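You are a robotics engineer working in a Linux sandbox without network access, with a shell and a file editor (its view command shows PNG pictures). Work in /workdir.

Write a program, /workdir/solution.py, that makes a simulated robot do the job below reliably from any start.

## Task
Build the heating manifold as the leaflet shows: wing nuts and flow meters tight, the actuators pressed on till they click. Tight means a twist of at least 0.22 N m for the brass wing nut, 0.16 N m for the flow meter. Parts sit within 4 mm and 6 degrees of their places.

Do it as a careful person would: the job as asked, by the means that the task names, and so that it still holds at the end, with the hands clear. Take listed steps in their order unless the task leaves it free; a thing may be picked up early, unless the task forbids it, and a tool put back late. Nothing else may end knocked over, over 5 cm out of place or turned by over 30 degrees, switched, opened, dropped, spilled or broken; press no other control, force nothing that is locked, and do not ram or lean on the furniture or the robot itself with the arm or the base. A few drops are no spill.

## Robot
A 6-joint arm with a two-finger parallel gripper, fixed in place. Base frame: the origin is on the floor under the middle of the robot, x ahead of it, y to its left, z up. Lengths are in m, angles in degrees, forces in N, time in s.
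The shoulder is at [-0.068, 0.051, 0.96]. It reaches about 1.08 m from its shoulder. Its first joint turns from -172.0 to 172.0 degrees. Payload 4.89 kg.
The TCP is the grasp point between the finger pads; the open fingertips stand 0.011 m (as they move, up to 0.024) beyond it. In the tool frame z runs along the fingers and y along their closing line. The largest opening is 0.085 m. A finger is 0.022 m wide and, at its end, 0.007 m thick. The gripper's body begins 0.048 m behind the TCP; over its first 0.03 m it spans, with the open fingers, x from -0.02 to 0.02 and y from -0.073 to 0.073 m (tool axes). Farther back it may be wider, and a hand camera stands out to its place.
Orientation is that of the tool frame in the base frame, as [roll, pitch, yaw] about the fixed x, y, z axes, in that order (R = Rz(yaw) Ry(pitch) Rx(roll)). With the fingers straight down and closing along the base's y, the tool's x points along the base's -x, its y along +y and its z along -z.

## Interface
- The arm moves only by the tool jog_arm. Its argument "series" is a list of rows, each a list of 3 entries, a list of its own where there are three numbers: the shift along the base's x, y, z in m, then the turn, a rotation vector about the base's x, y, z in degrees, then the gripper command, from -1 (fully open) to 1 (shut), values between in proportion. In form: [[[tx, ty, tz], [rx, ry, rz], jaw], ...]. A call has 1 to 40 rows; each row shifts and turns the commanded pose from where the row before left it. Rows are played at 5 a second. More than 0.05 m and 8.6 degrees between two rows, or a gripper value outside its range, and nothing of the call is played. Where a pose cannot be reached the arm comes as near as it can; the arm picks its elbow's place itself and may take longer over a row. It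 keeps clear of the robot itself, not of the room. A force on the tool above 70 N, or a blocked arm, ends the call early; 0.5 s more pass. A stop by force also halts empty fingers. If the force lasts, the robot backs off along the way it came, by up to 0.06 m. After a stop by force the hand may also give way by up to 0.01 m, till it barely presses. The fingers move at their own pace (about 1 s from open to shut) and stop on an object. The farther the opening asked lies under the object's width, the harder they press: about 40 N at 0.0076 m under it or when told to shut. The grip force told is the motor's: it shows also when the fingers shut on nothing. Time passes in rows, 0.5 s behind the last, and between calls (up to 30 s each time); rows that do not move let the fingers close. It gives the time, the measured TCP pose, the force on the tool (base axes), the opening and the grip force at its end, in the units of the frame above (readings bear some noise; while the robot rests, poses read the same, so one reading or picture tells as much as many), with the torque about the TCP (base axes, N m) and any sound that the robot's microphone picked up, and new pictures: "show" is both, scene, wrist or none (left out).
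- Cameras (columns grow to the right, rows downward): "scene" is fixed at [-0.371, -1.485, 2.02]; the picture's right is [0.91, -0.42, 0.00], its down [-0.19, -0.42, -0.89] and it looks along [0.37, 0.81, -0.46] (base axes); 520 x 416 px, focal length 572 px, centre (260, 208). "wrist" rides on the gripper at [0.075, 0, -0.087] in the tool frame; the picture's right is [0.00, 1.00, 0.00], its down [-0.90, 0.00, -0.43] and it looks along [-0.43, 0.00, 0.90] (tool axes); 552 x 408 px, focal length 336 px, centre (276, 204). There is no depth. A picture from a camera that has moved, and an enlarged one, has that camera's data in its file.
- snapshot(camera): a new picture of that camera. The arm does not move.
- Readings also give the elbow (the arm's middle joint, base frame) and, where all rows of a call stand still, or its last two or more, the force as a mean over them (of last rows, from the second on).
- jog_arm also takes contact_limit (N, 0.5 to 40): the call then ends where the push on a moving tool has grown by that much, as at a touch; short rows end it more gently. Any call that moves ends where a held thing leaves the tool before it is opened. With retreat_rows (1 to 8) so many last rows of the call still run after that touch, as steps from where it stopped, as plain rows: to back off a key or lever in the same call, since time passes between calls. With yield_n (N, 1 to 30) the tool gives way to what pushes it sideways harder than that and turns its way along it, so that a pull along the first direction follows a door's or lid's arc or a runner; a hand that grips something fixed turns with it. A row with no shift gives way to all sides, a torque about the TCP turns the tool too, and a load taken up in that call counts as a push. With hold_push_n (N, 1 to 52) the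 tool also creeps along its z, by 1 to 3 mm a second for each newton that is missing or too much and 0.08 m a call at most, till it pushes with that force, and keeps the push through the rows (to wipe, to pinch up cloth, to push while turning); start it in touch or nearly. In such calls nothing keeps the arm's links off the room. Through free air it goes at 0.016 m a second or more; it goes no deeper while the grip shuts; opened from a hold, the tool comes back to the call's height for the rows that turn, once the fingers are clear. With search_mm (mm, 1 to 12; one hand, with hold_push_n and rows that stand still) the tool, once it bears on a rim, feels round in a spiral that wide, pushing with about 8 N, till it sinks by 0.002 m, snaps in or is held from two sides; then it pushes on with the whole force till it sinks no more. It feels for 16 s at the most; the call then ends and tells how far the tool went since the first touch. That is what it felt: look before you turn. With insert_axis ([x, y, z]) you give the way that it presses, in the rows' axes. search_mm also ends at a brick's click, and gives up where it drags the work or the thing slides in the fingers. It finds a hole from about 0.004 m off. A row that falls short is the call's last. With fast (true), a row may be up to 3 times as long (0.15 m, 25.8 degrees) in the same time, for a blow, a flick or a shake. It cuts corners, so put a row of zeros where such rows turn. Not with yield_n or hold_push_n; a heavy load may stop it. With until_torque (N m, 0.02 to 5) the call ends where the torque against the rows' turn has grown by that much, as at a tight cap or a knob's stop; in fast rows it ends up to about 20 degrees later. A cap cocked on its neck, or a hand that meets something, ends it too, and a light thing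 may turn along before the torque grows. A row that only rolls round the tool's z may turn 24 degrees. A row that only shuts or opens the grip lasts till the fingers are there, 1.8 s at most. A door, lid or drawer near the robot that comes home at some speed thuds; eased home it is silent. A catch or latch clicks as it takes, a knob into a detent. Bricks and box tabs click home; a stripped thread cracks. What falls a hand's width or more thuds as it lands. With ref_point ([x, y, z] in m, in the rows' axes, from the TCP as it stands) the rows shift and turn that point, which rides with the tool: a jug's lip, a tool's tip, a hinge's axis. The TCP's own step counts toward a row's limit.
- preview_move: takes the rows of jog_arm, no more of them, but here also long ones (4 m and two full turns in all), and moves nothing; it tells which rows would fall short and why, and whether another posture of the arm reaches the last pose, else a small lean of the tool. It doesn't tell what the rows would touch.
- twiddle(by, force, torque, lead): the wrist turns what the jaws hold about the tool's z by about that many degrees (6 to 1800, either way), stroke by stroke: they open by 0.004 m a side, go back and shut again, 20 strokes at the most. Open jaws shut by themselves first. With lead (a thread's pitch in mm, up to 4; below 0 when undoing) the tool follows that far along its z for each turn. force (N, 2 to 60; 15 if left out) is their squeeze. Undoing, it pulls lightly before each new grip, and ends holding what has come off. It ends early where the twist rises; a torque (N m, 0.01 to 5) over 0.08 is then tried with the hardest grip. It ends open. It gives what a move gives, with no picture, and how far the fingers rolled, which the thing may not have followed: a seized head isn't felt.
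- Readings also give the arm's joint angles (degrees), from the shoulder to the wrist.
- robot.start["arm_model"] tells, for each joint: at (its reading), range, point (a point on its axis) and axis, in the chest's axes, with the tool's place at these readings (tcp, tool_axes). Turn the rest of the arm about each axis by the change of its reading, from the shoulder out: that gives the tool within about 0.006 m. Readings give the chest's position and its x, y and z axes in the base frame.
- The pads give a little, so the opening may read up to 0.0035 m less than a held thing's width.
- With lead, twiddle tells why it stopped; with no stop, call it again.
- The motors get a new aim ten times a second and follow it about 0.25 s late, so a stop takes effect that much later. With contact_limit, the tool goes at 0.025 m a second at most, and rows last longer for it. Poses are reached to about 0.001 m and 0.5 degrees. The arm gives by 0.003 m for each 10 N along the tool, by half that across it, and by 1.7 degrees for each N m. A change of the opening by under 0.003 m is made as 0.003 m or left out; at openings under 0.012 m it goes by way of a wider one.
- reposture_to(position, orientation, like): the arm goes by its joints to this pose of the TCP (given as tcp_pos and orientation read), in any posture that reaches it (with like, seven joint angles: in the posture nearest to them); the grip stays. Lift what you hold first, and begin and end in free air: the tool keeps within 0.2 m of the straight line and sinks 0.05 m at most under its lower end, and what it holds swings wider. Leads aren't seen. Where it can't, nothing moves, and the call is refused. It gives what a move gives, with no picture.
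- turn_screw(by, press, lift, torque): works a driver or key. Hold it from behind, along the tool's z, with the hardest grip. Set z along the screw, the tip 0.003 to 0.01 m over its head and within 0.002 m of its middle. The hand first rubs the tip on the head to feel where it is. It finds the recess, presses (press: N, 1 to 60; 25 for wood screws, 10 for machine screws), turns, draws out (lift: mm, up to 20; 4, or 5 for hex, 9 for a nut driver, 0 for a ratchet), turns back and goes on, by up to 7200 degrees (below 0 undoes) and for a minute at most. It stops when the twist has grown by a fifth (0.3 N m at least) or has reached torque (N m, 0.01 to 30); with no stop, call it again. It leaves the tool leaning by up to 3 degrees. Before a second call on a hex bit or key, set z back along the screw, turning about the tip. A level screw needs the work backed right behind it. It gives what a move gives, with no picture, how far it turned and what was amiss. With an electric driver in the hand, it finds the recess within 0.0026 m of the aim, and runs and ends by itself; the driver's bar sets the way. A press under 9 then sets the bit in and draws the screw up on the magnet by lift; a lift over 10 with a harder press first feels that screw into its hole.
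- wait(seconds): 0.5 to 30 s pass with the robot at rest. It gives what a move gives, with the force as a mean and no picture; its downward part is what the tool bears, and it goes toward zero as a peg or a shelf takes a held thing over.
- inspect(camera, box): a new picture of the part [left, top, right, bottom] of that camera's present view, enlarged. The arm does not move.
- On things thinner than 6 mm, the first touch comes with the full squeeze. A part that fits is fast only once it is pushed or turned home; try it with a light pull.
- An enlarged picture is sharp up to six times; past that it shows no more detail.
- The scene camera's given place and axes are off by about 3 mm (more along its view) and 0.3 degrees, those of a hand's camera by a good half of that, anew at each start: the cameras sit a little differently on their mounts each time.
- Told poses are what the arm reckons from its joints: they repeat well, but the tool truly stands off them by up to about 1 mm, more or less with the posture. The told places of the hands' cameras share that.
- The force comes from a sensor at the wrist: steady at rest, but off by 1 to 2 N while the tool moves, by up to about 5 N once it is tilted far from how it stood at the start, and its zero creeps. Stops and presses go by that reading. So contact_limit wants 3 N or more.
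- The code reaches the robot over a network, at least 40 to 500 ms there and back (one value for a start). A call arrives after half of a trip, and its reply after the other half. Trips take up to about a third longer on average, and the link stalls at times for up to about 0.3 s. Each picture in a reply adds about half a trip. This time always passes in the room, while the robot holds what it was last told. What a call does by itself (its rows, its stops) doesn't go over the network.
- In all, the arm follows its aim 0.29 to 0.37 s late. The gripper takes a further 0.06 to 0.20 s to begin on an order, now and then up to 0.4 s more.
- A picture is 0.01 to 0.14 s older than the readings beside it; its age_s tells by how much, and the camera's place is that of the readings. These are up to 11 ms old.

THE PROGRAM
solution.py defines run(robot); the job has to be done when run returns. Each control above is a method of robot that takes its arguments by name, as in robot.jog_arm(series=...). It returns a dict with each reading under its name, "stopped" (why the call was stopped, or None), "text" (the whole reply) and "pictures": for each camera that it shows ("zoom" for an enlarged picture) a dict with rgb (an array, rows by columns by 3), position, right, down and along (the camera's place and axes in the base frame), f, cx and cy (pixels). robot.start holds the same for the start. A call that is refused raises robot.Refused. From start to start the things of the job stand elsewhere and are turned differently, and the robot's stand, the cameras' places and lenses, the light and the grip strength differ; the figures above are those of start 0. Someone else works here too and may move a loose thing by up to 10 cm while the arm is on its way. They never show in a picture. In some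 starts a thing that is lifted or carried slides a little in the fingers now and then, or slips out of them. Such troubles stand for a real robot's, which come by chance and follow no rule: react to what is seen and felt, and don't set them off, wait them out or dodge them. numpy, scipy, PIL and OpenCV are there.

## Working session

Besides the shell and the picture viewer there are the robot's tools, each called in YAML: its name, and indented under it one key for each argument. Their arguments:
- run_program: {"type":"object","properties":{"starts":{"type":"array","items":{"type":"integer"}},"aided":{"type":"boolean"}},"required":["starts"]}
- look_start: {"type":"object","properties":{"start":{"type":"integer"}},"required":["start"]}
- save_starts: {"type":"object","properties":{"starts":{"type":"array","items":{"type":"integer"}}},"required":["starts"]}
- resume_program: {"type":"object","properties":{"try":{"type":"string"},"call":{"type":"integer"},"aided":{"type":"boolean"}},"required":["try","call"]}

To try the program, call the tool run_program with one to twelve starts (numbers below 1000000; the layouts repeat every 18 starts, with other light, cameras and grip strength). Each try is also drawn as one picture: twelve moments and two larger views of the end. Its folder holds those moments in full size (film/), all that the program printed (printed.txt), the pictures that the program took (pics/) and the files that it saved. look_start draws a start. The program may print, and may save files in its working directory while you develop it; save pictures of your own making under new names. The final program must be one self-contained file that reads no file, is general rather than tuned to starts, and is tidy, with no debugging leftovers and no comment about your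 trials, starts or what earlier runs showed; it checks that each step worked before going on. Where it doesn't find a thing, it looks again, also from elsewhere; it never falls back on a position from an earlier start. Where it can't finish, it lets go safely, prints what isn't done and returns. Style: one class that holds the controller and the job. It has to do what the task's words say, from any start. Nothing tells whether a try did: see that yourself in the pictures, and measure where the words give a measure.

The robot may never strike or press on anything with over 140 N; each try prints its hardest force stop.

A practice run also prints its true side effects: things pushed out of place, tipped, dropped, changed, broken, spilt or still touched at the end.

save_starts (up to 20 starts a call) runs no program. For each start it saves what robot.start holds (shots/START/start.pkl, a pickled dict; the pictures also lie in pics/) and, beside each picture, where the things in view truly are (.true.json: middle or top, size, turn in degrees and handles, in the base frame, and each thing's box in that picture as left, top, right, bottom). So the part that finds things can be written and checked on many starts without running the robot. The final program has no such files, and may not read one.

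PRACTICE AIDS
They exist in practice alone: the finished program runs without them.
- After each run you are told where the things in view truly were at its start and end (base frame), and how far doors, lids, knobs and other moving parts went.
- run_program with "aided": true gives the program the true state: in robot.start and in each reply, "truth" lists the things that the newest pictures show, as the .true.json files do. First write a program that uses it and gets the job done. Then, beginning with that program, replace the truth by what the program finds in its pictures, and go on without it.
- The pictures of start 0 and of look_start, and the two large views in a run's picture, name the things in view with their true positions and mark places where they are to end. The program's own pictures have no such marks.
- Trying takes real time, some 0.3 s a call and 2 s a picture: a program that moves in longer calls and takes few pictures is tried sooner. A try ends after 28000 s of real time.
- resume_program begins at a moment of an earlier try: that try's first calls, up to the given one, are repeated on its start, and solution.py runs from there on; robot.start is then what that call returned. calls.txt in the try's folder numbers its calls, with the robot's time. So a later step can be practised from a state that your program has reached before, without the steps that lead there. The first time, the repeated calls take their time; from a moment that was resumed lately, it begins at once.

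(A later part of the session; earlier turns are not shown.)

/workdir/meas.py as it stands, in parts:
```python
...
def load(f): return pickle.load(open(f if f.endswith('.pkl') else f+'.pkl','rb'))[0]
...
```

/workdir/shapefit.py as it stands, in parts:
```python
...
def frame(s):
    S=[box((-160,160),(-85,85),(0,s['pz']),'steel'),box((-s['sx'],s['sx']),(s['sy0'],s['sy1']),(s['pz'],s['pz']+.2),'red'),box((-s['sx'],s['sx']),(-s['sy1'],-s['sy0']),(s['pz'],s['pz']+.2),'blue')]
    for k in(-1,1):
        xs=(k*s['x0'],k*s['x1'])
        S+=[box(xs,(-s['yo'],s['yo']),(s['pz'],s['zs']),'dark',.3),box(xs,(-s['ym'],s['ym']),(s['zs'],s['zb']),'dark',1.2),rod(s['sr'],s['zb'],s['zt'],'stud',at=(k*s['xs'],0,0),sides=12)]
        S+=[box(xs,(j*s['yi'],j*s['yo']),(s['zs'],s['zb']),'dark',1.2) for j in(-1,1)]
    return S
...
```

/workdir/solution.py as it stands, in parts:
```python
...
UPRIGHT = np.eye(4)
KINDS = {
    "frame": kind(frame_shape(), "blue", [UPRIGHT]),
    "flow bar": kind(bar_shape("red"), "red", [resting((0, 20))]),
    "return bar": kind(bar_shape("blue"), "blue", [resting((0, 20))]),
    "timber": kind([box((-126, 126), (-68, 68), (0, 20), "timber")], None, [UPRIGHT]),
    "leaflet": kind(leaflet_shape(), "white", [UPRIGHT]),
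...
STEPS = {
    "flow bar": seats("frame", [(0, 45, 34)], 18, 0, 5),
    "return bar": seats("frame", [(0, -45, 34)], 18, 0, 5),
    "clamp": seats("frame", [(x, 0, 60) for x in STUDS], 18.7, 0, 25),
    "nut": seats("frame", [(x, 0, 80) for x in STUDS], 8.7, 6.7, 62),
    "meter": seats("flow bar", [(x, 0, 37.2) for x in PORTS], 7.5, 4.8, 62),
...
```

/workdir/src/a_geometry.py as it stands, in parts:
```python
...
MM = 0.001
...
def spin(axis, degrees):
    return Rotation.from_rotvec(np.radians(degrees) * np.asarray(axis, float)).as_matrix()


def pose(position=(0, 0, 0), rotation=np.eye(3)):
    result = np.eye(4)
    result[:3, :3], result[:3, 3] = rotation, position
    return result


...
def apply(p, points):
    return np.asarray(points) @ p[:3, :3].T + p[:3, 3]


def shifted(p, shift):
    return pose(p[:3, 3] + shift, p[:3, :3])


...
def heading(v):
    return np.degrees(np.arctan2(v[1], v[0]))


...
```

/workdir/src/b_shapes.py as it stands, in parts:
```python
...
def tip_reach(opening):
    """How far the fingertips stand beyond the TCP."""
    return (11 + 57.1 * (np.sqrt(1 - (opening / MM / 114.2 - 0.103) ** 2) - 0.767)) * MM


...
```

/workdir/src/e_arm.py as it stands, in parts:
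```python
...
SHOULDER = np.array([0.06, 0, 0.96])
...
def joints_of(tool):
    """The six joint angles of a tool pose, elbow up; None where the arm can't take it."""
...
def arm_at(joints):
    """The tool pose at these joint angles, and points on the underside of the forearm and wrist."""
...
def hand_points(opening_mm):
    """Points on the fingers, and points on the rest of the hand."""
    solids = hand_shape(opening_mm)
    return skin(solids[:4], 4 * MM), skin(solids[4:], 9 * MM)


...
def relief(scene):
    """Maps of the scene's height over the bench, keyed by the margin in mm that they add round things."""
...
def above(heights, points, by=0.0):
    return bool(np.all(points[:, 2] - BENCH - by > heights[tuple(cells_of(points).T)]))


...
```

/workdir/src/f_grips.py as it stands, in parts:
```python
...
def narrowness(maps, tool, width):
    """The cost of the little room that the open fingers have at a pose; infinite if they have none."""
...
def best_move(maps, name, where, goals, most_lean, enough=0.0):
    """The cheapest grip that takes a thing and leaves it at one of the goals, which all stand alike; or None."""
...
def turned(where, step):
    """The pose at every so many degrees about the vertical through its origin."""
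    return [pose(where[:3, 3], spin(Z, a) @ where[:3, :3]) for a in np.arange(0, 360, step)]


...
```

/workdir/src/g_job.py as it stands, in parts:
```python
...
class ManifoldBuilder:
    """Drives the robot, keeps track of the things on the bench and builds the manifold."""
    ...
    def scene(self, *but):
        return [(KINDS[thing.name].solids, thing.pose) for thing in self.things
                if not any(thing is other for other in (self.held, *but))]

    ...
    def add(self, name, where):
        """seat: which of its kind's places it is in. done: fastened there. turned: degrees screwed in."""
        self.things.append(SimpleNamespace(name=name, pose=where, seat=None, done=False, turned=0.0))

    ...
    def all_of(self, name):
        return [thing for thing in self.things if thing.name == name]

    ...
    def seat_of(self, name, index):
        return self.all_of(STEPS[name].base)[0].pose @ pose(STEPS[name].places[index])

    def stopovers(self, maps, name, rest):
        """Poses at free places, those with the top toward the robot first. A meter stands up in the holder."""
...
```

```bash
cd /workdir && cat src/g_job.py
```

```text
# ------------------------------------------------------------------------ job

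class Trouble(Exception):
    """A step did not go as meant."""


class ManifoldBuilder:
    """Drives the robot, keeps track of the things on the bench and builds the manifold."""

    def __init__(self, robot):
        self.robot, self.reading = robot, robot.start
        self.opening, self.mount = WIDE_OPEN, MOUNT
        self.bench_colour = self.area = self.ahead = self.frame = None
        self.things = []
        self.held = self.grip = self.inside = self.upward = None
        self.clicked = False

    # moving

    @property
    def tool(self):
        turn = Rotation.from_euler("xyz", self.reading["orientation"], degrees=True)
        return pose(self.reading["tcp_pos"], turn.as_matrix())

    @property
    def roll(self):
        return self.reading["joint angles"][-1]

    def play(self, tools, openings=None, **options):
        """Moves through the poses, one a row. Tells whether the robot stopped early."""
        jaws = [float(np.clip(1 - 2 * opening / WIDE_OPEN, -1, 1)) for opening in openings or [self.opening] * len(tools)]
        rows = [[(b[:3, 3] - a[:3, 3]).tolist(), turn_between(a, b).tolist(), jaw]
                for a, b, jaw in zip([self.tool, *tools], tools, jaws)]
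        for first in range(0, len(rows), 40):
            self.reading = self.robot.jog_arm(series=rows[first:first + 40], **options)
            self.clicked |= "snap" in str(self.reading.get("heard"))
            if self.reading["stopped"]:
                return True
        return False

    def pause(self, rows=1, **options):
        return self.play([self.tool] * rows, **options)

    def set_fingers(self, opening):
        self.opening = opening
        self.pause()

    def glide(self, goal, **options):
        return self.play(line(self.tool, goal, 0.03), **options)

    def settle_at(self, goal):
        """Closes in on a nearby pose, gently and by the readings."""
        for _ in range(3):
            if (np.linalg.norm(goal[:3, 3] - self.tool[:3, 3]) < 0.6 * MM
                    and np.linalg.norm(turn_between(self.tool, goal)) < 0.45):
                break
            if self.glide(goal, contact_limit=6):
                break

    def back_off(self, distance=50 * MM):
        self.glide(backed(self.tool, distance))

    def scene(self, *but):
        return [(KINDS[thing.name].solids, thing.pose) for thing in self.things
                if not any(thing is other for other in (self.held, *but))]

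    def travel(self, goal, opening=None):
        """Goes to a pose over the top of everything; an empty hand takes the given opening on the way."""
        if self.held:
            load, span = apply(self.inside, thing_points(self.held.name)), self.grip.width
        else:
            load, span = np.zeros((0, 3)), self.opening if opening is None else opening
        legs = route(relief(self.scene()), self.tool, goal, span, load)
        if legs is None:
            raise Trouble("there is no clear way")
        self.opening = self.opening if self.held else span
        if self.play([tool for a, b in legs for tool in (*swing(a, b), arm_at(b)[0])]):
            raise Trouble(f"the arm {self.reading['stopped']}")

    # looking

    def view_of(self, picture):
        """A wrist picture with its colour maps, and with the camera's pose as calibrated."""
        axes = np.c_[picture["right"], picture["down"], picture["along"]]
        tool = pose(self.reading["tcp_pos"], Rotation.from_matrix(axes).as_matrix() @ MOUNT[:3, :3].T)
        rgb = np.asarray(picture["rgb"])
        bench_colour = np.median(rgb[..., 1]) * WOOD_HUE if self.bench_colour is None else self.bench_colour
        return SimpleNamespace(
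            tool=tool, pose=tool @ self.mount, f=picture["f"], centre=np.array([picture["cx"], picture["cy"]]),
            size=np.array(rgb.shape[1::-1]), rgb=rgb, maps=colour_maps(rgb, bench_colour),
            hand=[(hand_shape(round(self.reading["opening"] / MM))[:8], tool)])

    def look(self):
        self.pause(1, show="wrist")
        return self.view_of(self.reading["pictures"]["wrist"])

    def look_at(self, spot, bearing, elevation, distance):
        """Takes a picture of a spot from as near to the asked viewpoint as the arm can get."""
        maps = relief(self.scene())
        outward = (heading(spot - SHOULDER) - bearing + 180) % 360 - 180
        for share, lower, farther in sorted(itertools.product((0, 0.5, 1), (0, 1, 2, 3), (0, 1, 2)), key=sum):
            tool = looking_at(spot, bearing + share * outward, elevation - 8 * lower, distance + 0.05 * farther)
            if is_clear(maps, tool, WIDE_OPEN, 16):
                self.travel(tool, WIDE_OPEN)
                return self.look()
        raise Trouble("there is no viewpoint")

    def add(self, name, where):
        """seat: which of its kind's places it is in. done: fastened there. turned: degrees screwed in."""
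        self.things.append(SimpleNamespace(name=name, pose=where, seat=None, done=False, turned=0.0))

    def forget(self, thing):
        self.things = [other for other in self.things if other is not thing]

    def all_of(self, name):
        return [thing for thing in self.things if thing.name == name]

    def missing(self, names):
        return [name for name in names for _ in range(KINDS[name].count - len(self.all_of(name)))]

    def on_bench(self, spot):
        if self.frame is None:
            return np.hypot(*spot[:2]) < 1.3
        offset = spot - self.frame.pose[:3, 3]
        return abs(offset @ toward(self.ahead - 90)) < 0.7 and -0.36 < offset @ toward(self.ahead) < 0.5

    def discover(self, views, names, least):
        """Adds those of the named things that are still unknown and show in the views."""
        if self.missing(names):
            for score, name, where in search(views, self.missing(names), self.scene(), self.on_bench):
                if score > least and self.missing([name]):
                    self.add(name, where)

    def find_frame(self):
        camera = self.robot.start["pictures"]["scene"]
        place, along = np.array(camera["position"]), np.array(camera["along"])
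        first = heading(place + along * (BENCH - place[2]) / along[2] - SHOULDER)
        for turn in (0, 25, -25, 50, -50, 80, -80, 110, -110):
            if abs(first + turn) < 150:
                view = self.look_at(flat(SHOULDER) + toward(first + turn) * 0.76 + Z * BENCH, first + turn, 62, 0.58)
                self.discover([view], ["frame"], 0.45)
            if self.things:
                self.frame = self.things[0]
                across = self.frame.pose[:3, 1]
                self.ahead = heading(across * np.sign(across @ (self.frame.pose[:3, 3] - SHOULDER)))
                around = [self.spot(x, y) for x in np.linspace(-0.45, 0.45, 40) for y in np.linspace(-0.3, 0.1, 20)]
                pixels = project(view, np.array(around))
                columns, rows = pixels[in_picture(view, pixels)].astype(int).T
                colours = view.rgb[rows, columns][~silhouette(view, [*view.hand, *self.scene()], 4)[rows, columns]]
                warmth = colours[:, 0] / (colours[:, 2] + 1.0)
                self.bench_colour = np.median(colours[warmth > 0.85 * np.median(warmth)], axis=0)
                return
        raise Trouble("the frame is nowhere to be seen")

    def spot(self, right, ahead):
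        """A place on the bench, from the frame's middle as the robot faces it."""
        return self.frame.pose[:3, 3] + toward(self.ahead - 90) * right + toward(self.ahead) * ahead

    def sweep(self, shift=0.0, turn=0.0):
        """Pictures of the whole working area, in a near and a far row."""
        rights = np.linspace(-0.42, 0.42, 5) + shift
        places = [(right, -0.1) for right in rights] + [(right, 0.18) for right in rights[::-1]]
        return [self.look_at(self.spot(*place), self.ahead + turn, 66, 0.53) for place in places]

    def calibrate(self, views):
        """Finds where the camera truly sits on the hand, from views of the frame from several sides."""
        so_far = np.zeros(10)
        for reach in (5, 3, 2, 1, 0.7, 0.5):
            frame_free = twists(self.frame.pose, (10 * X, 10 * Y, 0.5 * Z), (5 * Z,))
            mount_free = twists(self.mount, 2 * np.eye(3), 0.2 * np.eye(3))
            parts = []
            for view in views:
                span = max(2.5, reach * pixels_per_mm(view, self.frame.pose))
                misfit, weight, slopes = edge_equations(view, KINDS["frame"].solids, self.frame.pose, self.scene(self.frame), span)
                axes = view.tool[:3, :3].T
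                parts.append((misfit, weight, np.c_[slopes @ frame_free, -slopes @ twists(view.pose, 2 * axes, 0.2 * axes)],
                              np.full(len(misfit), span)))
            misfit, weight, slopes, spans = (np.concatenate(column) for column in zip(*parts))
            step = solve(misfit, weight, slopes, so_far, spans)
            so_far += step
            self.frame.pose, self.mount = twisted(self.frame.pose, frame_free @ step[:4]), twisted(self.mount, mount_free @ step[4:])
            for view in views:
                view.pose = view.tool @ self.mount

    def survey(self):
        self.find_frame()
        views = self.sweep()
        self.frame.pose = fit_resting(views, "frame", self.frame.pose, [])[0]
        for name in ("return bar", "flow bar", "leaflet"):
            self.discover(views, [name], 0.3)
        self.calibrate(views + [self.look_at(self.spot(0, 0), self.ahead + turn, elevation, 0.36)
                                for turn, elevation in ((90, 64), (0, 48), (0, 82), (-90, 64))])
        self.take_stock(views)
        if self.missing(STEPS):
            self.review()
        self.area = ConvexHull([thing.pose[:2, 3] for thing in self.things if thing.name != "carton"]).equations

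    def take_stock(self, views):
        """Checks the loose things against the views, and searches those for the things that are missing."""
        for thing in self.things:
            near = [view for view in best_views(views, middle_of(thing.name, thing.pose)) if shows(view, thing.name, thing.pose)]
            if thing.name in STEPS and thing.seat is None and near:
                thing.pose, support = fit_resting(near[:3], thing.name, thing.pose, self.scene(thing))
                self.note("stock", thing.name, support)
                if support < 0.35:
                    self.forget(thing)
        for name in ("return bar", "flow bar"):
            self.discover(views, [name], 0.4)
        bars = self.all_of("return bar") + self.all_of("flow bar")
        if len(bars) == 2 and self.missing(["timber"]):
            self.add("timber", pose(flat(bars[0].pose[:3, 3] + bars[1].pose[:3, 3]) / 2 + Z * BENCH, bars[0].pose[:3, :3]))
        for names in (["carton"], ["holder"], ["actuator"], ["ring"], ["meter", "nut"], ["clamp"]):
            self.discover(views, names, 0.4)

    def review(self, place=None):
        """Looks round a place, then over the whole bench from several sides, until no part is missing."""
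        if place is not None:
            self.take_stock([self.look_at(flat(place) + Z * BENCH, self.ahead + turn, 68, 0.42) for turn in (-30, 30)])
        for shift, turn in ((0.05, 0), (-0.05, 40), (0, -40)):
            if self.missing(STEPS):
                self.take_stock(self.sweep(shift, turn))

    # planning

    def seat_of(self, name, index):
        return self.all_of(STEPS[name].base)[0].pose @ pose(STEPS[name].places[index])

    def stopovers(self, maps, name, rest):
        """Poses at free places, those with the top toward the robot first. A meter stands up in the holder."""
        if name == "meter" and rest[2, 2] > 0.9 and self.all_of("holder"):
            holes = [self.all_of("holder")[0].pose @ pose((x * MM, 0, 6.5 * MM)) for x in HOLES]
            return [where for hole in holes if above(maps[8], apply(hole, [Z * 15 * MM])) for where in turned(hole, 30)]
        poses = [pose(spot, spin(Z, heading(spot - SHOULDER) - 90 + turn)) @ rest
                 for turn, spot in itertools.product((0, 30, -30, 60, -60, 90, -90, 135, -135, 180), free_spots(maps, self.area, 5))]
        return [where for where in poses if above(maps[8], apply(shifted(where, Z * 2 * MM), thing_points(name)))]

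    def plan(self, name, index):
        """The next move toward filling a seat: the thing, its move, and whether that ends in the seat.

        Where no grip suits both ends, the thing first goes to a stopover from which one does: standing if
        possible, else lying. Where it can't be taken at all, a neighbour is moved out of the way.
        """
        step, kind = STEPS[name], KINDS[name]
        seats = turned(shifted(self.seat_of(name, index), Z * step.rest), 15 if name == "nut" else kind.symmetry or 15)
        loose = [SimpleNamespace(thing=thing, maps=relief(self.scene(thing)), stages=[(seats, step.lean)])
                 for thing in self.all_of(name) if thing.seat is None]
        for rest in [None, *sorted(kind.rests, key=lambda rest: -rest[2, 2])[:0 if "bar" in name else 2]]:
            for one in loose if rest is not None else ():
                useful = (stop for stop in self.stopovers(one.maps, name, rest)
                          if any(best_move(one.maps, name, stop, *stage, enough=np.inf) for stage in one.stages))
                one.stages.append((list(itertools.islice(useful, 48 if rest[2, 2] > 0.9 else 20)), MOST_LEAN))
            moves = [(best_move(one.maps, name, one.thing.pose, *one.stages[-1]), one.thing) for one in loose]
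            if any(move for move, _ in moves):
                move, thing = min((pair for pair in moves if pair[0]), key=lambda pair: pair[0].cost)
                return thing, move, rest is None
        for one in loose:
            place = middle_of(name, one.thing.pose)
            others = [other for other in self.things if other.name in STEPS and other.seat is None and other is not one.thing]
            for other in sorted(others, key=lambda other: np.linalg.norm(middle_of(other.name, other.pose) - place))[:3]:
                maps, rest = relief(self.scene(other)), shifted(other.pose, -flat(other.pose[:3, 3]) - Z * BENCH)
                stops = [stop for stop in self.stopovers(maps, other.name, rest) if np.linalg.norm(stop[:3, 3] - place) > 0.15]
                move = "bar" not in other.name and best_move(maps, other.name, other.pose, stops, MOST_LEAN)
                if move:
                    return other, move, False
        raise Trouble(f"no {name} can be taken")

    # handling

    def holding(self):
        return abs(self.reading["opening"] - self.grip.width) < 4 * MM

    def pick_up(self, thing, grip):
        """Takes a thing. Tells False, with nothing done, if a close look shows that it calls for a new plan."""
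        self.travel(backed(grip.tool, 60 * MM), grip.width + SLACK)
        view = self.look()
        where, support = fit_resting([view], thing.name, thing.pose, self.scene(thing))
        self.note("hover", thing.name, support, (where - thing.pose)[:3, 3] / MM, turn_between(thing.pose, where)[2], view=view, things=[(thing.name, where)])
        if support < 0.35:
            self.forget(thing)
            raise Trouble(f"the {thing.name} is not where it was")
        tool, thing.pose = where @ inverse(thing.pose) @ grip.tool, where
        if np.linalg.norm(tool[:3, 3] - grip.tool[:3, 3]) > 4 * MM or np.linalg.norm(turn_between(grip.tool, tool)) > 8:
            return False
        self.glide(tool, contact_limit=6)
        if np.linalg.norm(tool[:3, 3] - self.tool[:3, 3]) > 3 * MM:
            raise Trouble(f"the fingers met something by the {thing.name}")
        self.grip = grip
        self.set_fingers(0.0)
        if not self.holding():
            self.set_fingers(grip.width + SLACK)
            raise Trouble(f"the fingers missed the {thing.name}")
        miss = inverse(self.tool) @ tool
        self.held, self.upward = thing, self.tool[2, :3]
        self.inside = pose(miss[:3, 3] * (1, 0, 1), spin(Y, turn_between(np.eye(4), miss)[1])) @ grip.inside
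        self.back_off()
        return True

    def fit_held(self, view):
        """Corrects the held thing's pose in the hand, in the ways that one picture can tell."""
        across = unit(np.cross(Y, apply(self.inside, self.grip.pinch) - self.mount[:3, 3]))
        way = view.tool[:3, :3] @ unit(across - 0.75 * (across @ self.upward) * self.upward)
        x, y, z = view.tool[:3, :3].T
        where, support = fit([view], KINDS[self.held.name].solids, view.tool @ self.inside, (3 * way, 0.3 * y),
                             (0.1 * x, 0.5 * y, 0.1 * z), self.scene(), (4, 2, 1, 0.5), self.grip.pinch)
        self.note("inhand", self.held.name, support, (inverse(view.tool) @ where - self.inside)[:3, 3] / MM,
                  turn_between(self.inside, inverse(view.tool) @ where)[1], view=view, things=[(self.held.name, where)])
        self.inside = inverse(view.tool) @ where

    def height_over(self, goal):
        """How high the held thing is over a pose. It must still be in the hand."""
        if not self.holding():
            raise Trouble(f"the {self.held.name} has left the hand")
        return (self.tool @ self.inside)[2, 3] - goal[2, 3]

    def lower(self, goal, rim):
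        """Brings the held thing over a goal, lines it up just over the rim and lets it down till it touches."""
        self.travel(shifted(goal, Z * (rim + 22 * MM)) @ inverse(self.inside))
        self.height_over(goal)
        self.fit_held(self.look())
        self.settle_at(shifted(goal, Z * (rim + 4 * MM)) @ inverse(self.inside))
        self.glide(shifted(goal, -Z * 4 * MM) @ inverse(self.inside), contact_limit=8 if "bar" in self.held.name else 4)
        return self.height_over(goal)

    def let_go(self, where):
        self.set_fingers(self.grip.width + SLACK)
        self.held.pose, self.held = where, None
        self.back_off(60 * MM)

    def feel_in(self, goal):
        """Lets the held thing feel its way into a hole or on to a peg."""
        self.pause(3, hold_push_n=10, search_mm=4, insert_axis=[0, 0, -1])
        self.note("search", (inverse(goal) @ self.tool @ self.inside)[:3, 3] / MM, self.reading["text"].split("first touch")[-1][:90].replace("\n", " "))
        return self.height_over(goal)

    def put_down(self, goal):
        in_holder = self.held.name == "meter" and goal[2, 2] > 0.9
        height = self.lower(goal, 8.5 * MM * in_holder)
        self.note("put", self.held.name, height / MM)
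        if in_holder and height > 3 * MM:
            height = self.feel_in(goal)
        if abs(height) > 3.5 * MM:
            raise Trouble(f"the {self.held.name} did not come down where it should")
        self.let_go(goal)

    def insert(self, goal, index):
        """Sets the held part into its seat, feeling for the way in where it doesn't drop in by itself."""
        thing, step = self.held, STEPS[self.held.name]
        self.clicked = False
        height = self.lower(goal, step.rim - step.rest)
        self.note("down", thing.name, height / MM)
        if step.rest or height > 3 * MM:
            height = self.feel_in(goal)
        if abs(height) > 3 * MM:
            raise Trouble(f"the {thing.name} did not go into its seat")
        thing.seat = index
        self.let_go(goal)
        view = self.look()
        where, support = fit_resting([view], thing.name, goal, self.scene(thing), (3, 2, 1, 0.5))
        self.note("seated", thing.name, support, (inverse(goal) @ where)[:3, 3] / MM, turn_between(goal, where)[2], view=view, things=[(thing.name, where)])
        if support < 0.15:
            self.forget(thing)
            raise Trouble(f"the {thing.name} did not stay in its seat")

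    def true_up(self, bar):
        """Measures where a bar lies in its slots."""
        views = [self.look_at(bar.pose[:3, 3], self.ahead + turn, 72, 0.33) for turn in (0,)]
        x, y, _ = bar.pose[:3, :3].T
        where, support = fit(views, KINDS[bar.name].solids, bar.pose, (3 * x, 0.5 * y), (0.2 * Z,), self.scene(bar))
        self.note("true_up", bar.name, support, (inverse(bar.pose) @ where)[:3, 3] / MM, view=views[0], things=[(bar.name, where)])
        if support > 0.4:
            bar.pose = where

    # fastening

    def pinch_pose(self, thing, roll):
        """The tool pose that pinches a nut or a meter from above, at that angle of the last joint."""
        thread = THREADS[thing.name]
        return from_above(thing.pose[:3, 3] + Z * (thread.tips + tip_reach(thread.width)), roll)

    def straddle(self, thing, first):
        """Lowers the open fingers round a nut or a meter in its seat; those of a nut face its wing tips."""
        def lined_up():
            wings = heading(self.pinch_pose(thing, first)[:3, 1]) - heading(thing.pose[:3, 0])
            return self.pinch_pose(thing, first + (wings % 180 if thing.name == "nut" else 0))

        self.travel(shifted(lined_up(), Z * 60 * MM), THREADS[thing.name].width + SLACK)
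        view = self.look()
        where, support = fit_resting([view], thing.name, thing.pose, self.scene(thing))
        self.note("on top", thing.name, support, (where - thing.pose)[:3, 3] / MM, turn_between(thing.pose, where)[2], view=view, things=[(thing.name, where)])
        if support < 0.15:
            self.forget(thing)
            raise Trouble(f"the {thing.name} is not in its seat")
        thing.pose = pose((where[:3, 3] + thing.pose[:3, 3]) / 2, where[:3, :3])
        if np.linalg.norm(turn_between(self.tool, lined_up())) > 20:
            self.glide(shifted(lined_up(), Z * 60 * MM))
        if self.glide(lined_up(), contact_limit=6):
            raise Trouble(f"the fingers met something by the {thing.name}")

    def new_pinch(self, thing, back):
        """Opens, turns the wrist back by so many degrees and pinches again."""
        width = THREADS[thing.name].width
        tools = [self.pinch_pose(thing, roll) for roll in np.linspace(self.roll, self.roll - back, int(back / 23) + 2)]
        self.opening = 0.0
        self.play(tools + tools[-1:] * 3, [width + SLACK] * (len(tools) + 2) + [0.0])
        if abs(self.reading["opening"] - width) > 4 * MM:
            self.set_fingers(width + SLACK)
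            raise Trouble(f"the fingers missed the {thing.name}")

    def stroke(self, thing, degrees, pace, **options):
        """Turns the pinched thing on by so many degrees a row. Tells whether the robot stopped early."""
        start, thread = self.roll, THREADS[thing.name]
        rolls = np.linspace(start, start + degrees, int(np.ceil(degrees / pace)) + 1)[1:]
        stopped = self.play([self.pinch_pose(thing, roll) for roll in rolls], **options)
        thing.turned += self.roll - start
        thing.pose = pose(thing.pose[:3, 3], spin(Z, start - self.roll) @ thing.pose[:3, :3])
        left = STEPS[thing.name].rest * max(0, 1 - thing.turned / thread.degrees)
        thing.pose[2, 3] = self.seat_of(thing.name, thing.seat)[2, 3] + left
        return stopped

    def screw_in(self, thing):
        """Runs a nut or a meter down in long strokes, then tightens it in short ones until the wrist feels its twist."""
        thread = THREADS[thing.name]
        lowest = shifted(self.pinch_pose(thing, 0), -Z * STEPS[thing.name].rest)[:3, 3]
        first, last = roll_window(relief(self.scene(thing)), lowest, thread.width + SLACK)
        stride = 180 if thing.name == "nut" else last - first
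        self.note("window", first, last)
        self.straddle(thing, first)
        zero, snug_at, felt = self.reading["torque"][2], None, 0
        self.new_pinch(thing, 0)
        while felt < 2:
            if thing.turned > 2 * thread.degrees:
                raise Trouble(f"the {thing.name} does not get tight")
            if self.roll > (first + stride if snug_at is None else last) - 5:
                self.new_pinch(thing, stride)
            if snug_at is None:
                degrees = max(first + stride - self.roll, 5)
                far = thing.turned + degrees < thread.degrees - 240
                if self.stroke(thing, degrees, 23 if far else 11, until_torque=0.1):
                    snug_at = thing.turned
                    self.note("snug", round(snug_at), self.reading["torque"][2] - zero, self.reading["stopped"][:50], end=" | ")
            else:
                self.stroke(thing, 4, 2)
                twist = self.reading["torque"][2] - zero
                self.note("t", twist, end=" ")
                felt += twist > thread.twist
                if twist < 0.08 and thing.turned > snug_at + 20:
                    snug_at = None
        self.note("tight", round(thing.turned))
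        self.set_fingers(thread.width + SLACK)
        self.back_off(70 * MM)

    def press_on(self, thing):
        """Presses an actuator down by its cap, ever harder, until it clicks."""
        home = self.seat_of(thing.name, thing.seat)
        cap = home[:3, 3] + Z * (56 * MM + tip_reach(0))
        first, last = roll_window(relief(self.scene(thing)), cap, 0)
        now = np.clip(self.roll, first, last)
        if not self.clicked:
            self.travel(from_above(cap + Z * 25 * MM, now), 0.0)
            self.glide(from_above(cap - Z * 4 * MM, now), contact_limit=4)
            self.note("cap", (self.tool[:3, 3] - cap) / MM)
            if abs(self.tool[2, 3] - cap[2] - 1 * MM) > 3 * MM:
                raise Trouble("the actuator does not sit on its adapter")
            for force in (25, 40, 52, 52):
                if not self.clicked:
                    self.pause(5, hold_push_n=force)
            self.note("pressed", force, (self.tool[:3, 3] - cap) / MM, self.reading.get("heard"), self.clicked)
            self.back_off()
        if not self.clicked:
            raise Trouble("the actuator did not click")
        thing.pose = home

    # the job

    def seated(self, name, index):
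        return next((thing for thing in self.all_of(name) if thing.seat == index), None)

    def install(self, name, index):
        """Fills one seat and fastens what is in it."""
        for _ in range(8):
            if self.seated(name, index):
                break
            thing, move, final = self.plan(name, index)
            self.note("plan", name, index, thing.name, "final" if final else "STOPOVER", round(angle(move.grip.tool[:3, 2], -Z)), move.cost)
            if self.pick_up(thing, move.grip):
                if final:
                    self.insert(move.goal, index)
                else:
                    self.put_down(move.goal)
        thing = self.seated(name, index)
        if thing is None:
            raise Trouble(f"no {name} got to its seat")
        if name in THREADS:
            self.screw_in(thing)
        elif name == "actuator":
            self.press_on(thing)
        thing.done = True

    def free_hand(self):
        """Puts back what the hand still holds, and draws the hand clear."""
        if self.held and self.holding():
            self.back_off(30 * MM)
            self.put_down(self.held.pose)
        else:
            if self.held:
                self.forget(self.held)
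                self.held = None
            self.back_off(60 * MM)

    def build(self):
        self.survey()
        self.checkpoint()
        for name, step in STEPS.items():
            if step.base != "frame" and name != "ring":
                self.true_up(self.all_of(step.base)[0])
            for index in range(len(step.places)):
                for attempt in range(4):
                    try:
                        self.install(name, index)
                        break
                    except Trouble as trouble:
                        self.note("TROUBLE", trouble)
                        self.checkpoint()
                        place = self.tool[:3, 3]
                        self.free_hand()
                        self.review(place)
                else:
                    raise Trouble(f"the {name} could not be fitted")
                self.checkpoint()
```

```bash
cd /workdir && cat hooks.py mk.py tplan2.py dev.py tdet2.py; ls runs; ls /tmp/world*.pkl; cat tplan.py
```

```text
import pickle,base64,time
np.set_printoptions(precision=2,suppress=True,linewidth=170)
class Spy:
    def __init__(s,r): s.r=r; s.n=0; s.start=r.start; s.Refused=r.Refused; s.log=open('log.txt','w')
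    def __getattr__(s,k):
        f=getattr(s.r,k)
        def g(**a):
            s.n+=1; out=f(**a)
            rows=a.get('series'); b={k:v for k,v in a.items() if k!='series'}
            if rows: b['rows']=len(rows); b['d']=np.sum([r[0] for r in rows],0)*1e3; b['r']=np.sum([r[1] for r in rows],0); b['jaw']=round(rows[-1][2],2)
            s.log.write(f"{s.n} {k} {b}\n    -> "+' | '.join(l for l in out['text'].split('\n') if not l.startswith(('chest','elbow')))+'\n'); s.log.flush()
            return out
        return g
def dump_view(v,name):
    cv2.imwrite(name+'.png',v.rgb[:,:,::-1])
    pickle.dump(dict(tool=v.tool,pose=v.pose,f=v.f,centre=v.centre,rgb=v.rgb,opening=v.opening,bench=v.bench),open(name+'.pkl','wb'))
def overlay(v,items,name,others=()):
    im=(255*(v.rgb[:,:,::-1]/255.)**.8).astype(np.uint8)
    for solids,where in items:
        if any(s.colour in v.maps for s in solids):
            for p in outline(v,solids,where,others,count=700)[1]: im[min(int(p[1]),im.shape[0]-1),min(int(p[0]),im.shape[1]-1)]=(0,255,0)
    cv2.imwrite(name+'.png',im[::-1,::-1])
class Dev(ManifoldBuilder):
    def __init__(s,robot):
        super().__init__(Spy(robot)); s.out=open('notes.txt','w')
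        if 'STATE' in globals():
            s.__dict__.update(pickle.loads(base64.b64decode(STATE))); s.reading=robot.start; s.robot.n=s.calls
    def view_of(s,picture,*a,**k):
        v=super().view_of(picture,*a,**k); v.opening=s.reading['opening']; v.bench=s.bench_colour; v.n=s.robot.n
        pickle.dump(dict(tool=v.tool,pose=v.pose,f=v.f,centre=v.centre,rgb=v.rgb,opening=v.opening,bench=v.bench,scene=[(t.name,t.pose,t.seat) for t in s.things if t is not s.held],held=s.held and (s.held.name,s.inside,s.grip,s.upward)),open('v%03d.pkl'%s.robot.n,'wb')); return v
    def checkpoint(s):
        s.calls=s.robot.n
        pickle.dump({k:v for k,v in s.__dict__.items() if k not in('robot','reading','out')},open('state%03d.pkl'%s.robot.n,'wb'))
    def note(s,*a,view=None,things=(),end='\n'):
        f=lambda x:'%.2f'%x if isinstance(x,float) else np.array2string(x,precision=1,suppress_small=True) if isinstance(x,np.ndarray) else str(x)
        line=('%d t%d '%(s.robot.n,s.reading['time']) if end=='\n' else '')+' '.join(map(f,a)); s.out.write(line+end); s.out.flush()
        if a[0].isupper(): print(line[:150])
        if view is not None: overlay(view,[(KINDS[n].solids,w) for n,w in things],'o%03d'%view.n)
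# mk.py [body.py] -> solution.py ; body files add dev hooks and define run()
import sys,glob
s=''.join(open(f).read() for f in sorted(glob.glob('/workdir/src/[a-y]_*.py')))
if len(sys.argv)>1:
    s+=open('/workdir/hooks.py').read()+open(sys.argv[1]).read()
    if len(sys.argv)>2:
        import base64; s+='\nSTATE=%r\n'%base64.b64encode(open(sys.argv[2],'rb').read())
else: s+=open('/workdir/src/z_run.py').read()
open('/workdir/solution.py','w').write(s); compile(s,'solution.py','exec')
from dev import *
import time
exec(open('src/g_job.py').read())
for st in map(int,sys.argv[1:]):
    W=pickle.load(open(f'/tmp/world{st}.pkl','rb')); b=ManifoldBuilder(SimpleNamespace(start={})); t0=time.time()
    for n,w in W: b.add(n,w)
    b.frame=b.things[0]; b.area=ConvexHull([t.pose[:2,3] for t in b.things if t.name!='carton']).equations; out=[]
    for name,step in STEPS.items():
        for k in range(len(step.places)):
            L=[]
            for it in range(6):
                try: th,m,final=b.plan(name,k)
                except Trouble as e: L.append('FAIL'); break
                L.append(('' if th.name==name else th.name[0].upper())+('' if final else 'M%d/'%angle(m.goal[:3,2],Z))+'%d'%angle(m.grip.tool[:3,2],-Z)+('!' if narrowness(relief(b.scene(th)),m.grip.tool,m.grip.width)>1 else ''))
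                th.pose=m.goal
                if final:
                    th.seat=k
                    if name in THREADS:
                        w=roll_window(relief(b.scene(th)),shifted(b.pinch_pose(th,0),-Z*step.rest)[:3,3],THREADS[name].width+SLACK); L.append('w%d'%(w[1]-w[0]))
                    th.pose=shifted(m.goal,-Z*step.rest); break
            out.append(name[0]+':'+','.join(L))
    print(st,'%.0fs'%(time.time()-t0),' '.join(out),flush=True)
import os,pickle,glob,sys
_d=os.path.dirname(os.path.abspath(__file__))
for _f in sorted(glob.glob(_d+'/src/[a-f]_*.py')): exec(compile(open(_f).read(),_f,'exec'))
np.set_printoptions(precision=4,suppress=True,linewidth=150)
if 'MOUNT' not in globals(): MOUNT=pose((0.075,0,-0.087),Rotation.from_euler('xz',(-25.47,90),degrees=True).as_matrix())
def rundir(st): return glob.glob(f'/workdir/runs/00[56]_start{st}')[0]+'/'
def benchcol(st): return np.median(pickle.load(open(rundir(st)+'s1.pkl','rb'))[0]['rgb'][20:250].reshape(-1,3),0)
def truth(st): return pickle.load(open(rundir(st)+'truth.pkl','rb'))
def mkview(f,st,corr=np.eye(4),hand=True):
    pic,l=pickle.load(open(f if f.endswith('.pkl') else f+'.pkl','rb'))
    R=Rotation.from_matrix(np.c_[pic['right'],pic['down'],pic['along']]).as_matrix()
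    told=pose(pic['position'],R)
    v=SimpleNamespace(told=told,pose=told@corr,f=pic['f'],centre=np.array([pic['cx'],pic['cy']]),size=np.array(pic['rgb'].shape[1::-1]),rgb=pic['rgb'],maps=colour_maps(pic['rgb'],benchcol(st)),hand=[])
    tool=pose(l['tcp_pos'],Rotation.from_euler('xyz',l['orientation'],degrees=True).as_matrix()); v.tool=tool
    if '/00' not in f or '/008' in f:
        Rt=R@MOUNT[:3,:3].T; v.tool=tool=pose(tool[:3,3],Rt); v.told=tool@MOUNT; v.pose=v.told@corr
    if hand: v.hand=[(hand_shape(round(l['opening']/MM))[:8],tool)]
    return v
def draw(view,items,scale=1.0,others=(),gamma=0.8):
    im=(255*(view.rgb[:,:,::-1]/255.)**gamma).astype(np.uint8)
    im=cv2.resize(im,None,fx=scale,fy=scale,interpolation=cv2.INTER_CUBIC)
    for solids,where in items:
        P,px,n,c=outline(view,solids,where,others,count=900)
        for p in px*scale:
            im[min(int(p[1]),im.shape[0]-1),min(int(p[0]),im.shape[1]-1)]=(0,255,0)
    return im[::-1,::-1].copy()
def stack(ims,cols,name):
    rows=[ims[i:i+cols] for i in range(0,len(ims),cols)]
    out=[]
    for r in rows:
        H=max(i.shape[0] for i in r); out.append(np.hstack([np.pad(i,((0,H-i.shape[0]),(0,0),(0,0))) for i in r]))
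    W=max(i.shape[1] for i in out)
    cv2.imwrite(f'/workdir/pics/{name}.png',np.vstack([np.pad(i,((0,0),(0,W-i.shape[1]),(0,0))) for i in out]))
def loadview(f,mount=None,bench=None):
    d=pickle.load(open(f,'rb')); rgb=d['rgb']
    b=bench if bench is not None else d['bench'] if d['bench'] is not None else np.median(rgb[...,1])*np.array([1.23,1,0.77])
    return SimpleNamespace(tool=d['tool'],pose=d['pose'] if mount is None else d['tool']@mount,f=d['f'],centre=d['centre'],size=np.array(rgb.shape[1::-1]),rgb=rgb,maps=colour_maps(rgb,b),
        hand=[(hand_shape(round(d['opening']/MM))[:8],d['tool'])],opening=d['opening'],bench=b)
from dev import *
import time
NAMES={'manifold frame':'frame','flow bar':'flow bar','return bar':'return bar','bar clamp':'clamp','lock ring':'ring','brass wing nut':'nut','flow meter':'meter','valve actuator':'actuator','meter holder':'holder','leaflet':'leaflet'}
for st in map(int,sys.argv[1:]):
    d=f'runs/009_start{st}/'; S=pickle.load(open(sorted(glob.glob(d+'state*.pkl'))[0],'rb'))
    fs=sorted(glob.glob(d+'v*.pkl'))[-14:]
    views=[loadview(f,S['mount'],S['bench_colour']) for f in fs[:10]]
    T=truth(st)
    Fp=S['frame'].pose; A=S['ahead']
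    def within(p):
        r,a=(p-Fp[:3,3])@toward(A-90),(p-Fp[:3,3])@toward(A)
        return abs(r)<.7 and -.36<a<.5
    known=[]; out=[]; t0=time.time()
    for names in [['frame'],['return bar'],['flow bar'],['leaflet'],['carton'],['holder'],['actuator'],['clamp'],['ring'],['meter','nut']]:
        t1=time.time()
        F=search(views,[n for n in names for _ in range(KINDS[n].count)],known,within); cnt={n:0 for n in names}; line=[]
        for sup,n,w in F[:sum(KINDS[n].count for n in names)+1]:
            ok=cnt[n]<KINDS[n].count; cnt[n]+=ok
            c=middle_of(n,w); d=min([np.hypot(*(np.array(t['centre'])-c)[:2])*1e3 for t in T if NAMES.get(t['name'])==n],default=999)
            tilt=round(angle(w[:3,2],Z))
            line.append(f"{'' if ok else '('}{n[0] if len(names)>1 else ''}{sup:.2f}{'/%.0f'%d if d<30 else '/?'}{'^%d'%tilt if tilt!=round(angle(KINDS[n].rests[0][:3,2],Z)) else ''}{'' if ok else ')'}")
            if ok: known.append((KINDS[n].solids,w))
            if ok and n=='flow bar':
                other=known[-2][1]; known.append((KINDS["timber"].solids,pose(np.r_[(w[:2,3]+other[:2,3])/2,BENCH],w[:3,:3])))
        out.append(names[0][:4]+' '+' '.join(line)+('' if all(cnt[n]==KINDS[n].count for n in names) else ' MISSING')+' [%.0fs]'%(time.time()-t1))
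    print(st,'%.0fs'%(time.time()-t0),' | '.join(out),flush=True)
    print('   ',' '.join('%s(%d,%d)'%(next((n for n in KINDS if KINDS[n].solids is s),'timber')[:2],(w[:3,3]-Fp[:3,3])@toward(A-90)*1e3,(w[:3,3]-Fp[:3,3])@toward(A)*1e3) for s,w in known))
    pickle.dump([(next((n for n in KINDS if KINDS[n].solids is s),'timber'),w) for s,w in known],open(f'/tmp/world{st}.pkl','wb'))
    stack([draw(v,[k for k in known if k[0] is not KINDS["timber"].solids],.8) for v in views],4,f'det{st}')
002_start1
003_start1
004_start1
005_start0
005_start1
005_start2
005_start3
005_start4
005_start5
005_start6
005_start7
005_start8
006_start10
006_start11
006_start12
006_start13
006_start14
006_start15
006_start16
006_start17
006_start9
007_start1
008_start1
009_start0
009_start14
009_start2
009_start5
009_start8
009_start9
010_start0
011_start0
012_start0
013_start0
014_start0
015_start0
016_start0
017_start0
018_start0
/tmp/world0.pkl
/tmp/world1.pkl
/tmp/world10.pkl
/tmp/world11.pkl
/tmp/world12.pkl
/tmp/world13.pkl
/tmp/world14.pkl
/tmp/world15.pkl
/tmp/world16.pkl
/tmp/world17.pkl
/tmp/world2.pkl
/tmp/world3.pkl
/tmp/world4.pkl
/tmp/world5.pkl
/tmp/world6.pkl
/tmp/world7.pkl
/tmp/world8.pkl
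/tmp/world9.pkl
from dev import *
import time
def seat(name,F,k=0):
    if name=='flow bar': return F@pose((0,.045,.034))
    if name=='return bar': return F@pose((0,-.045,.034))
    if name=='clamp': return F@pose((STUDS[k]*MM,0,.060))
    if name=='nut': return F@pose((STUDS[k]*MM,0,.080))
    if name=='meter': return F@pose((PORTS[k]*MM,.045,.034+.03625))
    if name=='ring': return F@pose((PORTS[k]*MM,.045,.034+.03625+.0233))
    return F@pose((PORTS[k]*MM,-.045,.070))
for st in map(int,sys.argv[1:]):
    W=[[n,w] for n,w in pickle.load(open(f'/tmp/world{st}.pkl','rb'))]
    F=W[0][1]; t0=time.time()
    area=ConvexHull(np.array([w[:2,3] for n,w in W if n not in('carton',)])).equations
    out=[]
    for name in ['flow bar','return bar','clamp','nut','meter','ring','actuator']:
        for k,th in enumerate([t for t in W if t[0]==name]):
            line=[]
            for it in range(4):
                maps=relief([(KINDS[n].solids,w) for n,w in W if w is not th[1]])
                G=grips_of(name,th[1]); S=seat(name,F,k); sym=KINDS[name].symmetry
                goals=turned(S,15 if sym==0 or name=='nut' else sym)
                g=best_grip(maps,G,goals,3 if name in('nut','actuator','meter') else 35); lab='S'
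                if g is None and name=='meter': g=best_grip(maps,G,goals,65); lab='P'
                if g is None:
                    spots=free_spots(maps,area)
                    if name in('nut','actuator'):
                        goals=[p for s in spots for p in turned(pose(s),30)]; g=best_grip(maps,G,goals,65); lab='U'
                    if g is None:
                        goals=[pose(s,spin(Z,a))@KINDS[name].rests[0] for s in spots for a in range(0,360,30)]; g=best_grip(maps,G,goals,65); lab='M'
                r=np.linalg.norm(middle_of(name,th[1])[:2]-SHOULDER[:2])
                if g is None: line.append('FAIL r=%.3f'%r); th[1]=S; break
                goal=next(placings(maps,g.inside,g.width,goals))[1]
                nar=narrowness(maps,g.tool,g.width)
                line.append('%s%d%s%s'%(lab,angle(g.tool[:3,2],-Z),'!' if nar>1 else '','(%.2f c%.1f)'%(r,g.cost) if lab=='M' else ''))
                th[1]=goal
                if lab=='S': break
            out.append(name[0]+':'+','.join(line))
    print(st,'%.0fs'%(time.time()-t0),' '.join(out).replace(',S0',''),flush=True)
```

View /workdir/start0/pics/000_scene.png

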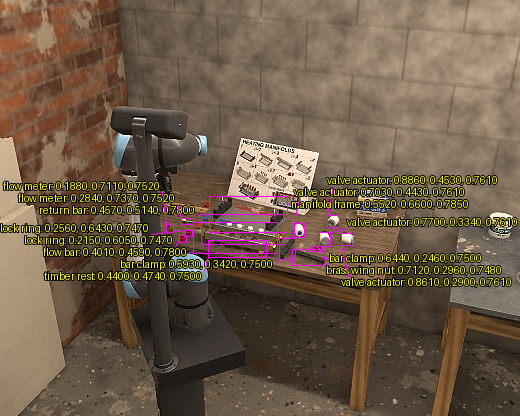

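```bash
cd /workdir && export OMP_NUM_THREADS=1 OPENBLAS_NUM_THREADS=1 && cat > t3.py <<'E'
from dev import *
import time
exec(open('src/g_job.py').read())
st=2
W=pickle.load(open(f'/tmp/world{st}.pkl','rb')); b=ManifoldBuilder(SimpleNamespace(start={}))
for n,w in W: b.add(n,w)
b.frame=b.things[0]; b.area=ConvexHull([t.pose[:2,3] for t in b.things if t.name!='carton']).equations
print([t.name for t in b.things])
for n in ('flow bar','return bar'):
    t=b.all_of(n)[0]; t.pose=b.seat_of(n,0); t.seat=0
for name in ('meter','nut','actuator'):
  for th in b.all_of(name)[:2]:
    maps=relief(b.scene(th))
    step=STEPS[name];kind=KINDS[name]
    seats=turned(shifted(b.seat_of(name,0),Z*step.rest),15)
    t0=time.time()
    S=b.stopovers(maps,name,UPRIGHT); print(name,len(S),time.time()-t0)
    U=[s for s in S if best_move(maps,name,s,seats,step.lean,enough=np.inf)]; print(' useful',len(U),time.time()-t0)
    m=best_move(maps,name,th.pose,S,MOST_LEAN); print(' move',m and m.cost,time.time()-t0)
    m=best_move(maps,name,th.pose,seats,MOST_LEAN); print(' direct',m and m.cost,time.time()-t0)
E
timeout 300 python3 t3.py
```

```text
['frame', 'return bar', 'flow bar', 'timber', 'leaflet', 'carton', 'holder', 'actuator', 'actuator', 'actuator', 'actuator', 'clamp', 'clamp', 'ring', 'ring', 'ring', 'ring', 'nut', 'nut', 'meter', 'meter', 'meter', 'meter']
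meter 48 0.0007836818695068359
 useful 48 6.86757755279541
 move None 6.905370712280273
 direct None 6.943130016326904
meter 48 0.0007066726684570312
 useful 48 6.829831838607788
 move None 6.998230218887329
 direct 2.933456790123457 7.139446020126343
nut 50 0.019794702529907227
 useful 50 0.6027641296386719
 move 3.045454545454545 0.6157059669494629
 direct 3.0454545454545454 0.631943941116333
nut 50 0.01514124870300293
 useful 50 0.5453267097473145
 move 3.045454545454545 0.5579087734222412
 direct 3.045454545454545 0.5741631984710693
actuator 50 0.030831575393676758
 useful 50 4.36847710609436
 move 2.2222222222222214 4.4222540855407715
 direct 2.2222222222222214 4.476725816726685
actuator 50 0.01470637321472168
 useful 50 4.230778932571411
 move 2.0 4.285055875778198
 direct 2.0 4.339912176132202
```

```bash
cd /workdir && export OMP_NUM_THREADS=1 OPENBLAS_NUM_THREADS=1 && cat > t3.py <<'E'
from dev import *
import time
exec(open('src/g_job.py').read())
st=2
W=pickle.load(open(f'/tmp/world{st}.pkl','rb')); b=ManifoldBuilder(SimpleNamespace(start={}))
for n,w in W: b.add(n,w)
b.frame=b.things[0]; b.area=ConvexHull([t.pose[:2,3] for t in b.things if t.name!='carton']).equations
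for n in ('flow bar','return bar','clamp','nut','meter'):
    for k,t in enumerate(b.all_of(n)[:3]): t.pose=b.seat_of(n,k); t.seat=k
name='meter'; th=b.all_of(name)[3]; maps=relief(b.scene(th)); step=STEPS[name]
seat=shifted(b.seat_of(name,3),Z*step.rest)
print(b.frame.pose[:3,3], heading(b.frame.pose[:3,0]), heading(b.frame.pose[:3,3]-SHOULDER))
for lean in (0,15,30,37,45,52,60):
  for flip in (1,-1):
    s=''
    for a in range(0,360,15):
        y=flip*Y; z=spin(Y,lean)@-Z; sq=np.c_[np.cross(y,z),y,z]
        tool=pose(seat[:3,3]+Z*16*MM,seat[:3,:3]@spin(Z,a)@sq)@pose(Z*(9*MM-tip_reach(.0254)))
        j=joints_of(tool); f,body=hand_points(36)
        s+='J' if j is None else 'f' if not above(maps[2],apply(tool,f)) else 'b' if not above(maps[4],apply(tool,body),4*MM) else 'a' if not above(maps[16],arm_at(j)[1]) else '.' if narrowness(maps,tool,.0254)<9 else 'n'
    print(lean,flip,s)
E
timeout 300 python3 t3.py
```

```text
[0.565  0.6106 0.74  ] -45.168035231103566 50.404636955368
0 1 ....bbbbb.......bbJbb...
0 -1 ....bbJbb.......bbbbb...
15 1 ..bbbbbbbbb....bbbJbbb..
15 -1 ..bbbbJbbbb...bbbbbbbbb.
30 1 .bbJJJJJJJJbbbbbfbJbbbbb
30 -1 .bbJJJJJJJJbbbbbfbbbbbbb
37 1 bbJJJJJJJJJbbbbfbbJbbfbb
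37 -1 bbJJJJJJJJJbbbbffbbbffbb
45 1 bbJJJJJJJJJbbbbffbJbffbb
45 -1 bbJJJJJJJJJbbbbffb.bffbb
52 1 bbJJJJJJJJJJbbbffJJbffbb
52 -1 bbJJJJJJJJJJbbbffb.bffbb
60 1 bJJJJJJJJJJJbbfffJJbfffb
60 -1 bJJJJJJJJJJJbbfffb.bfffb
```

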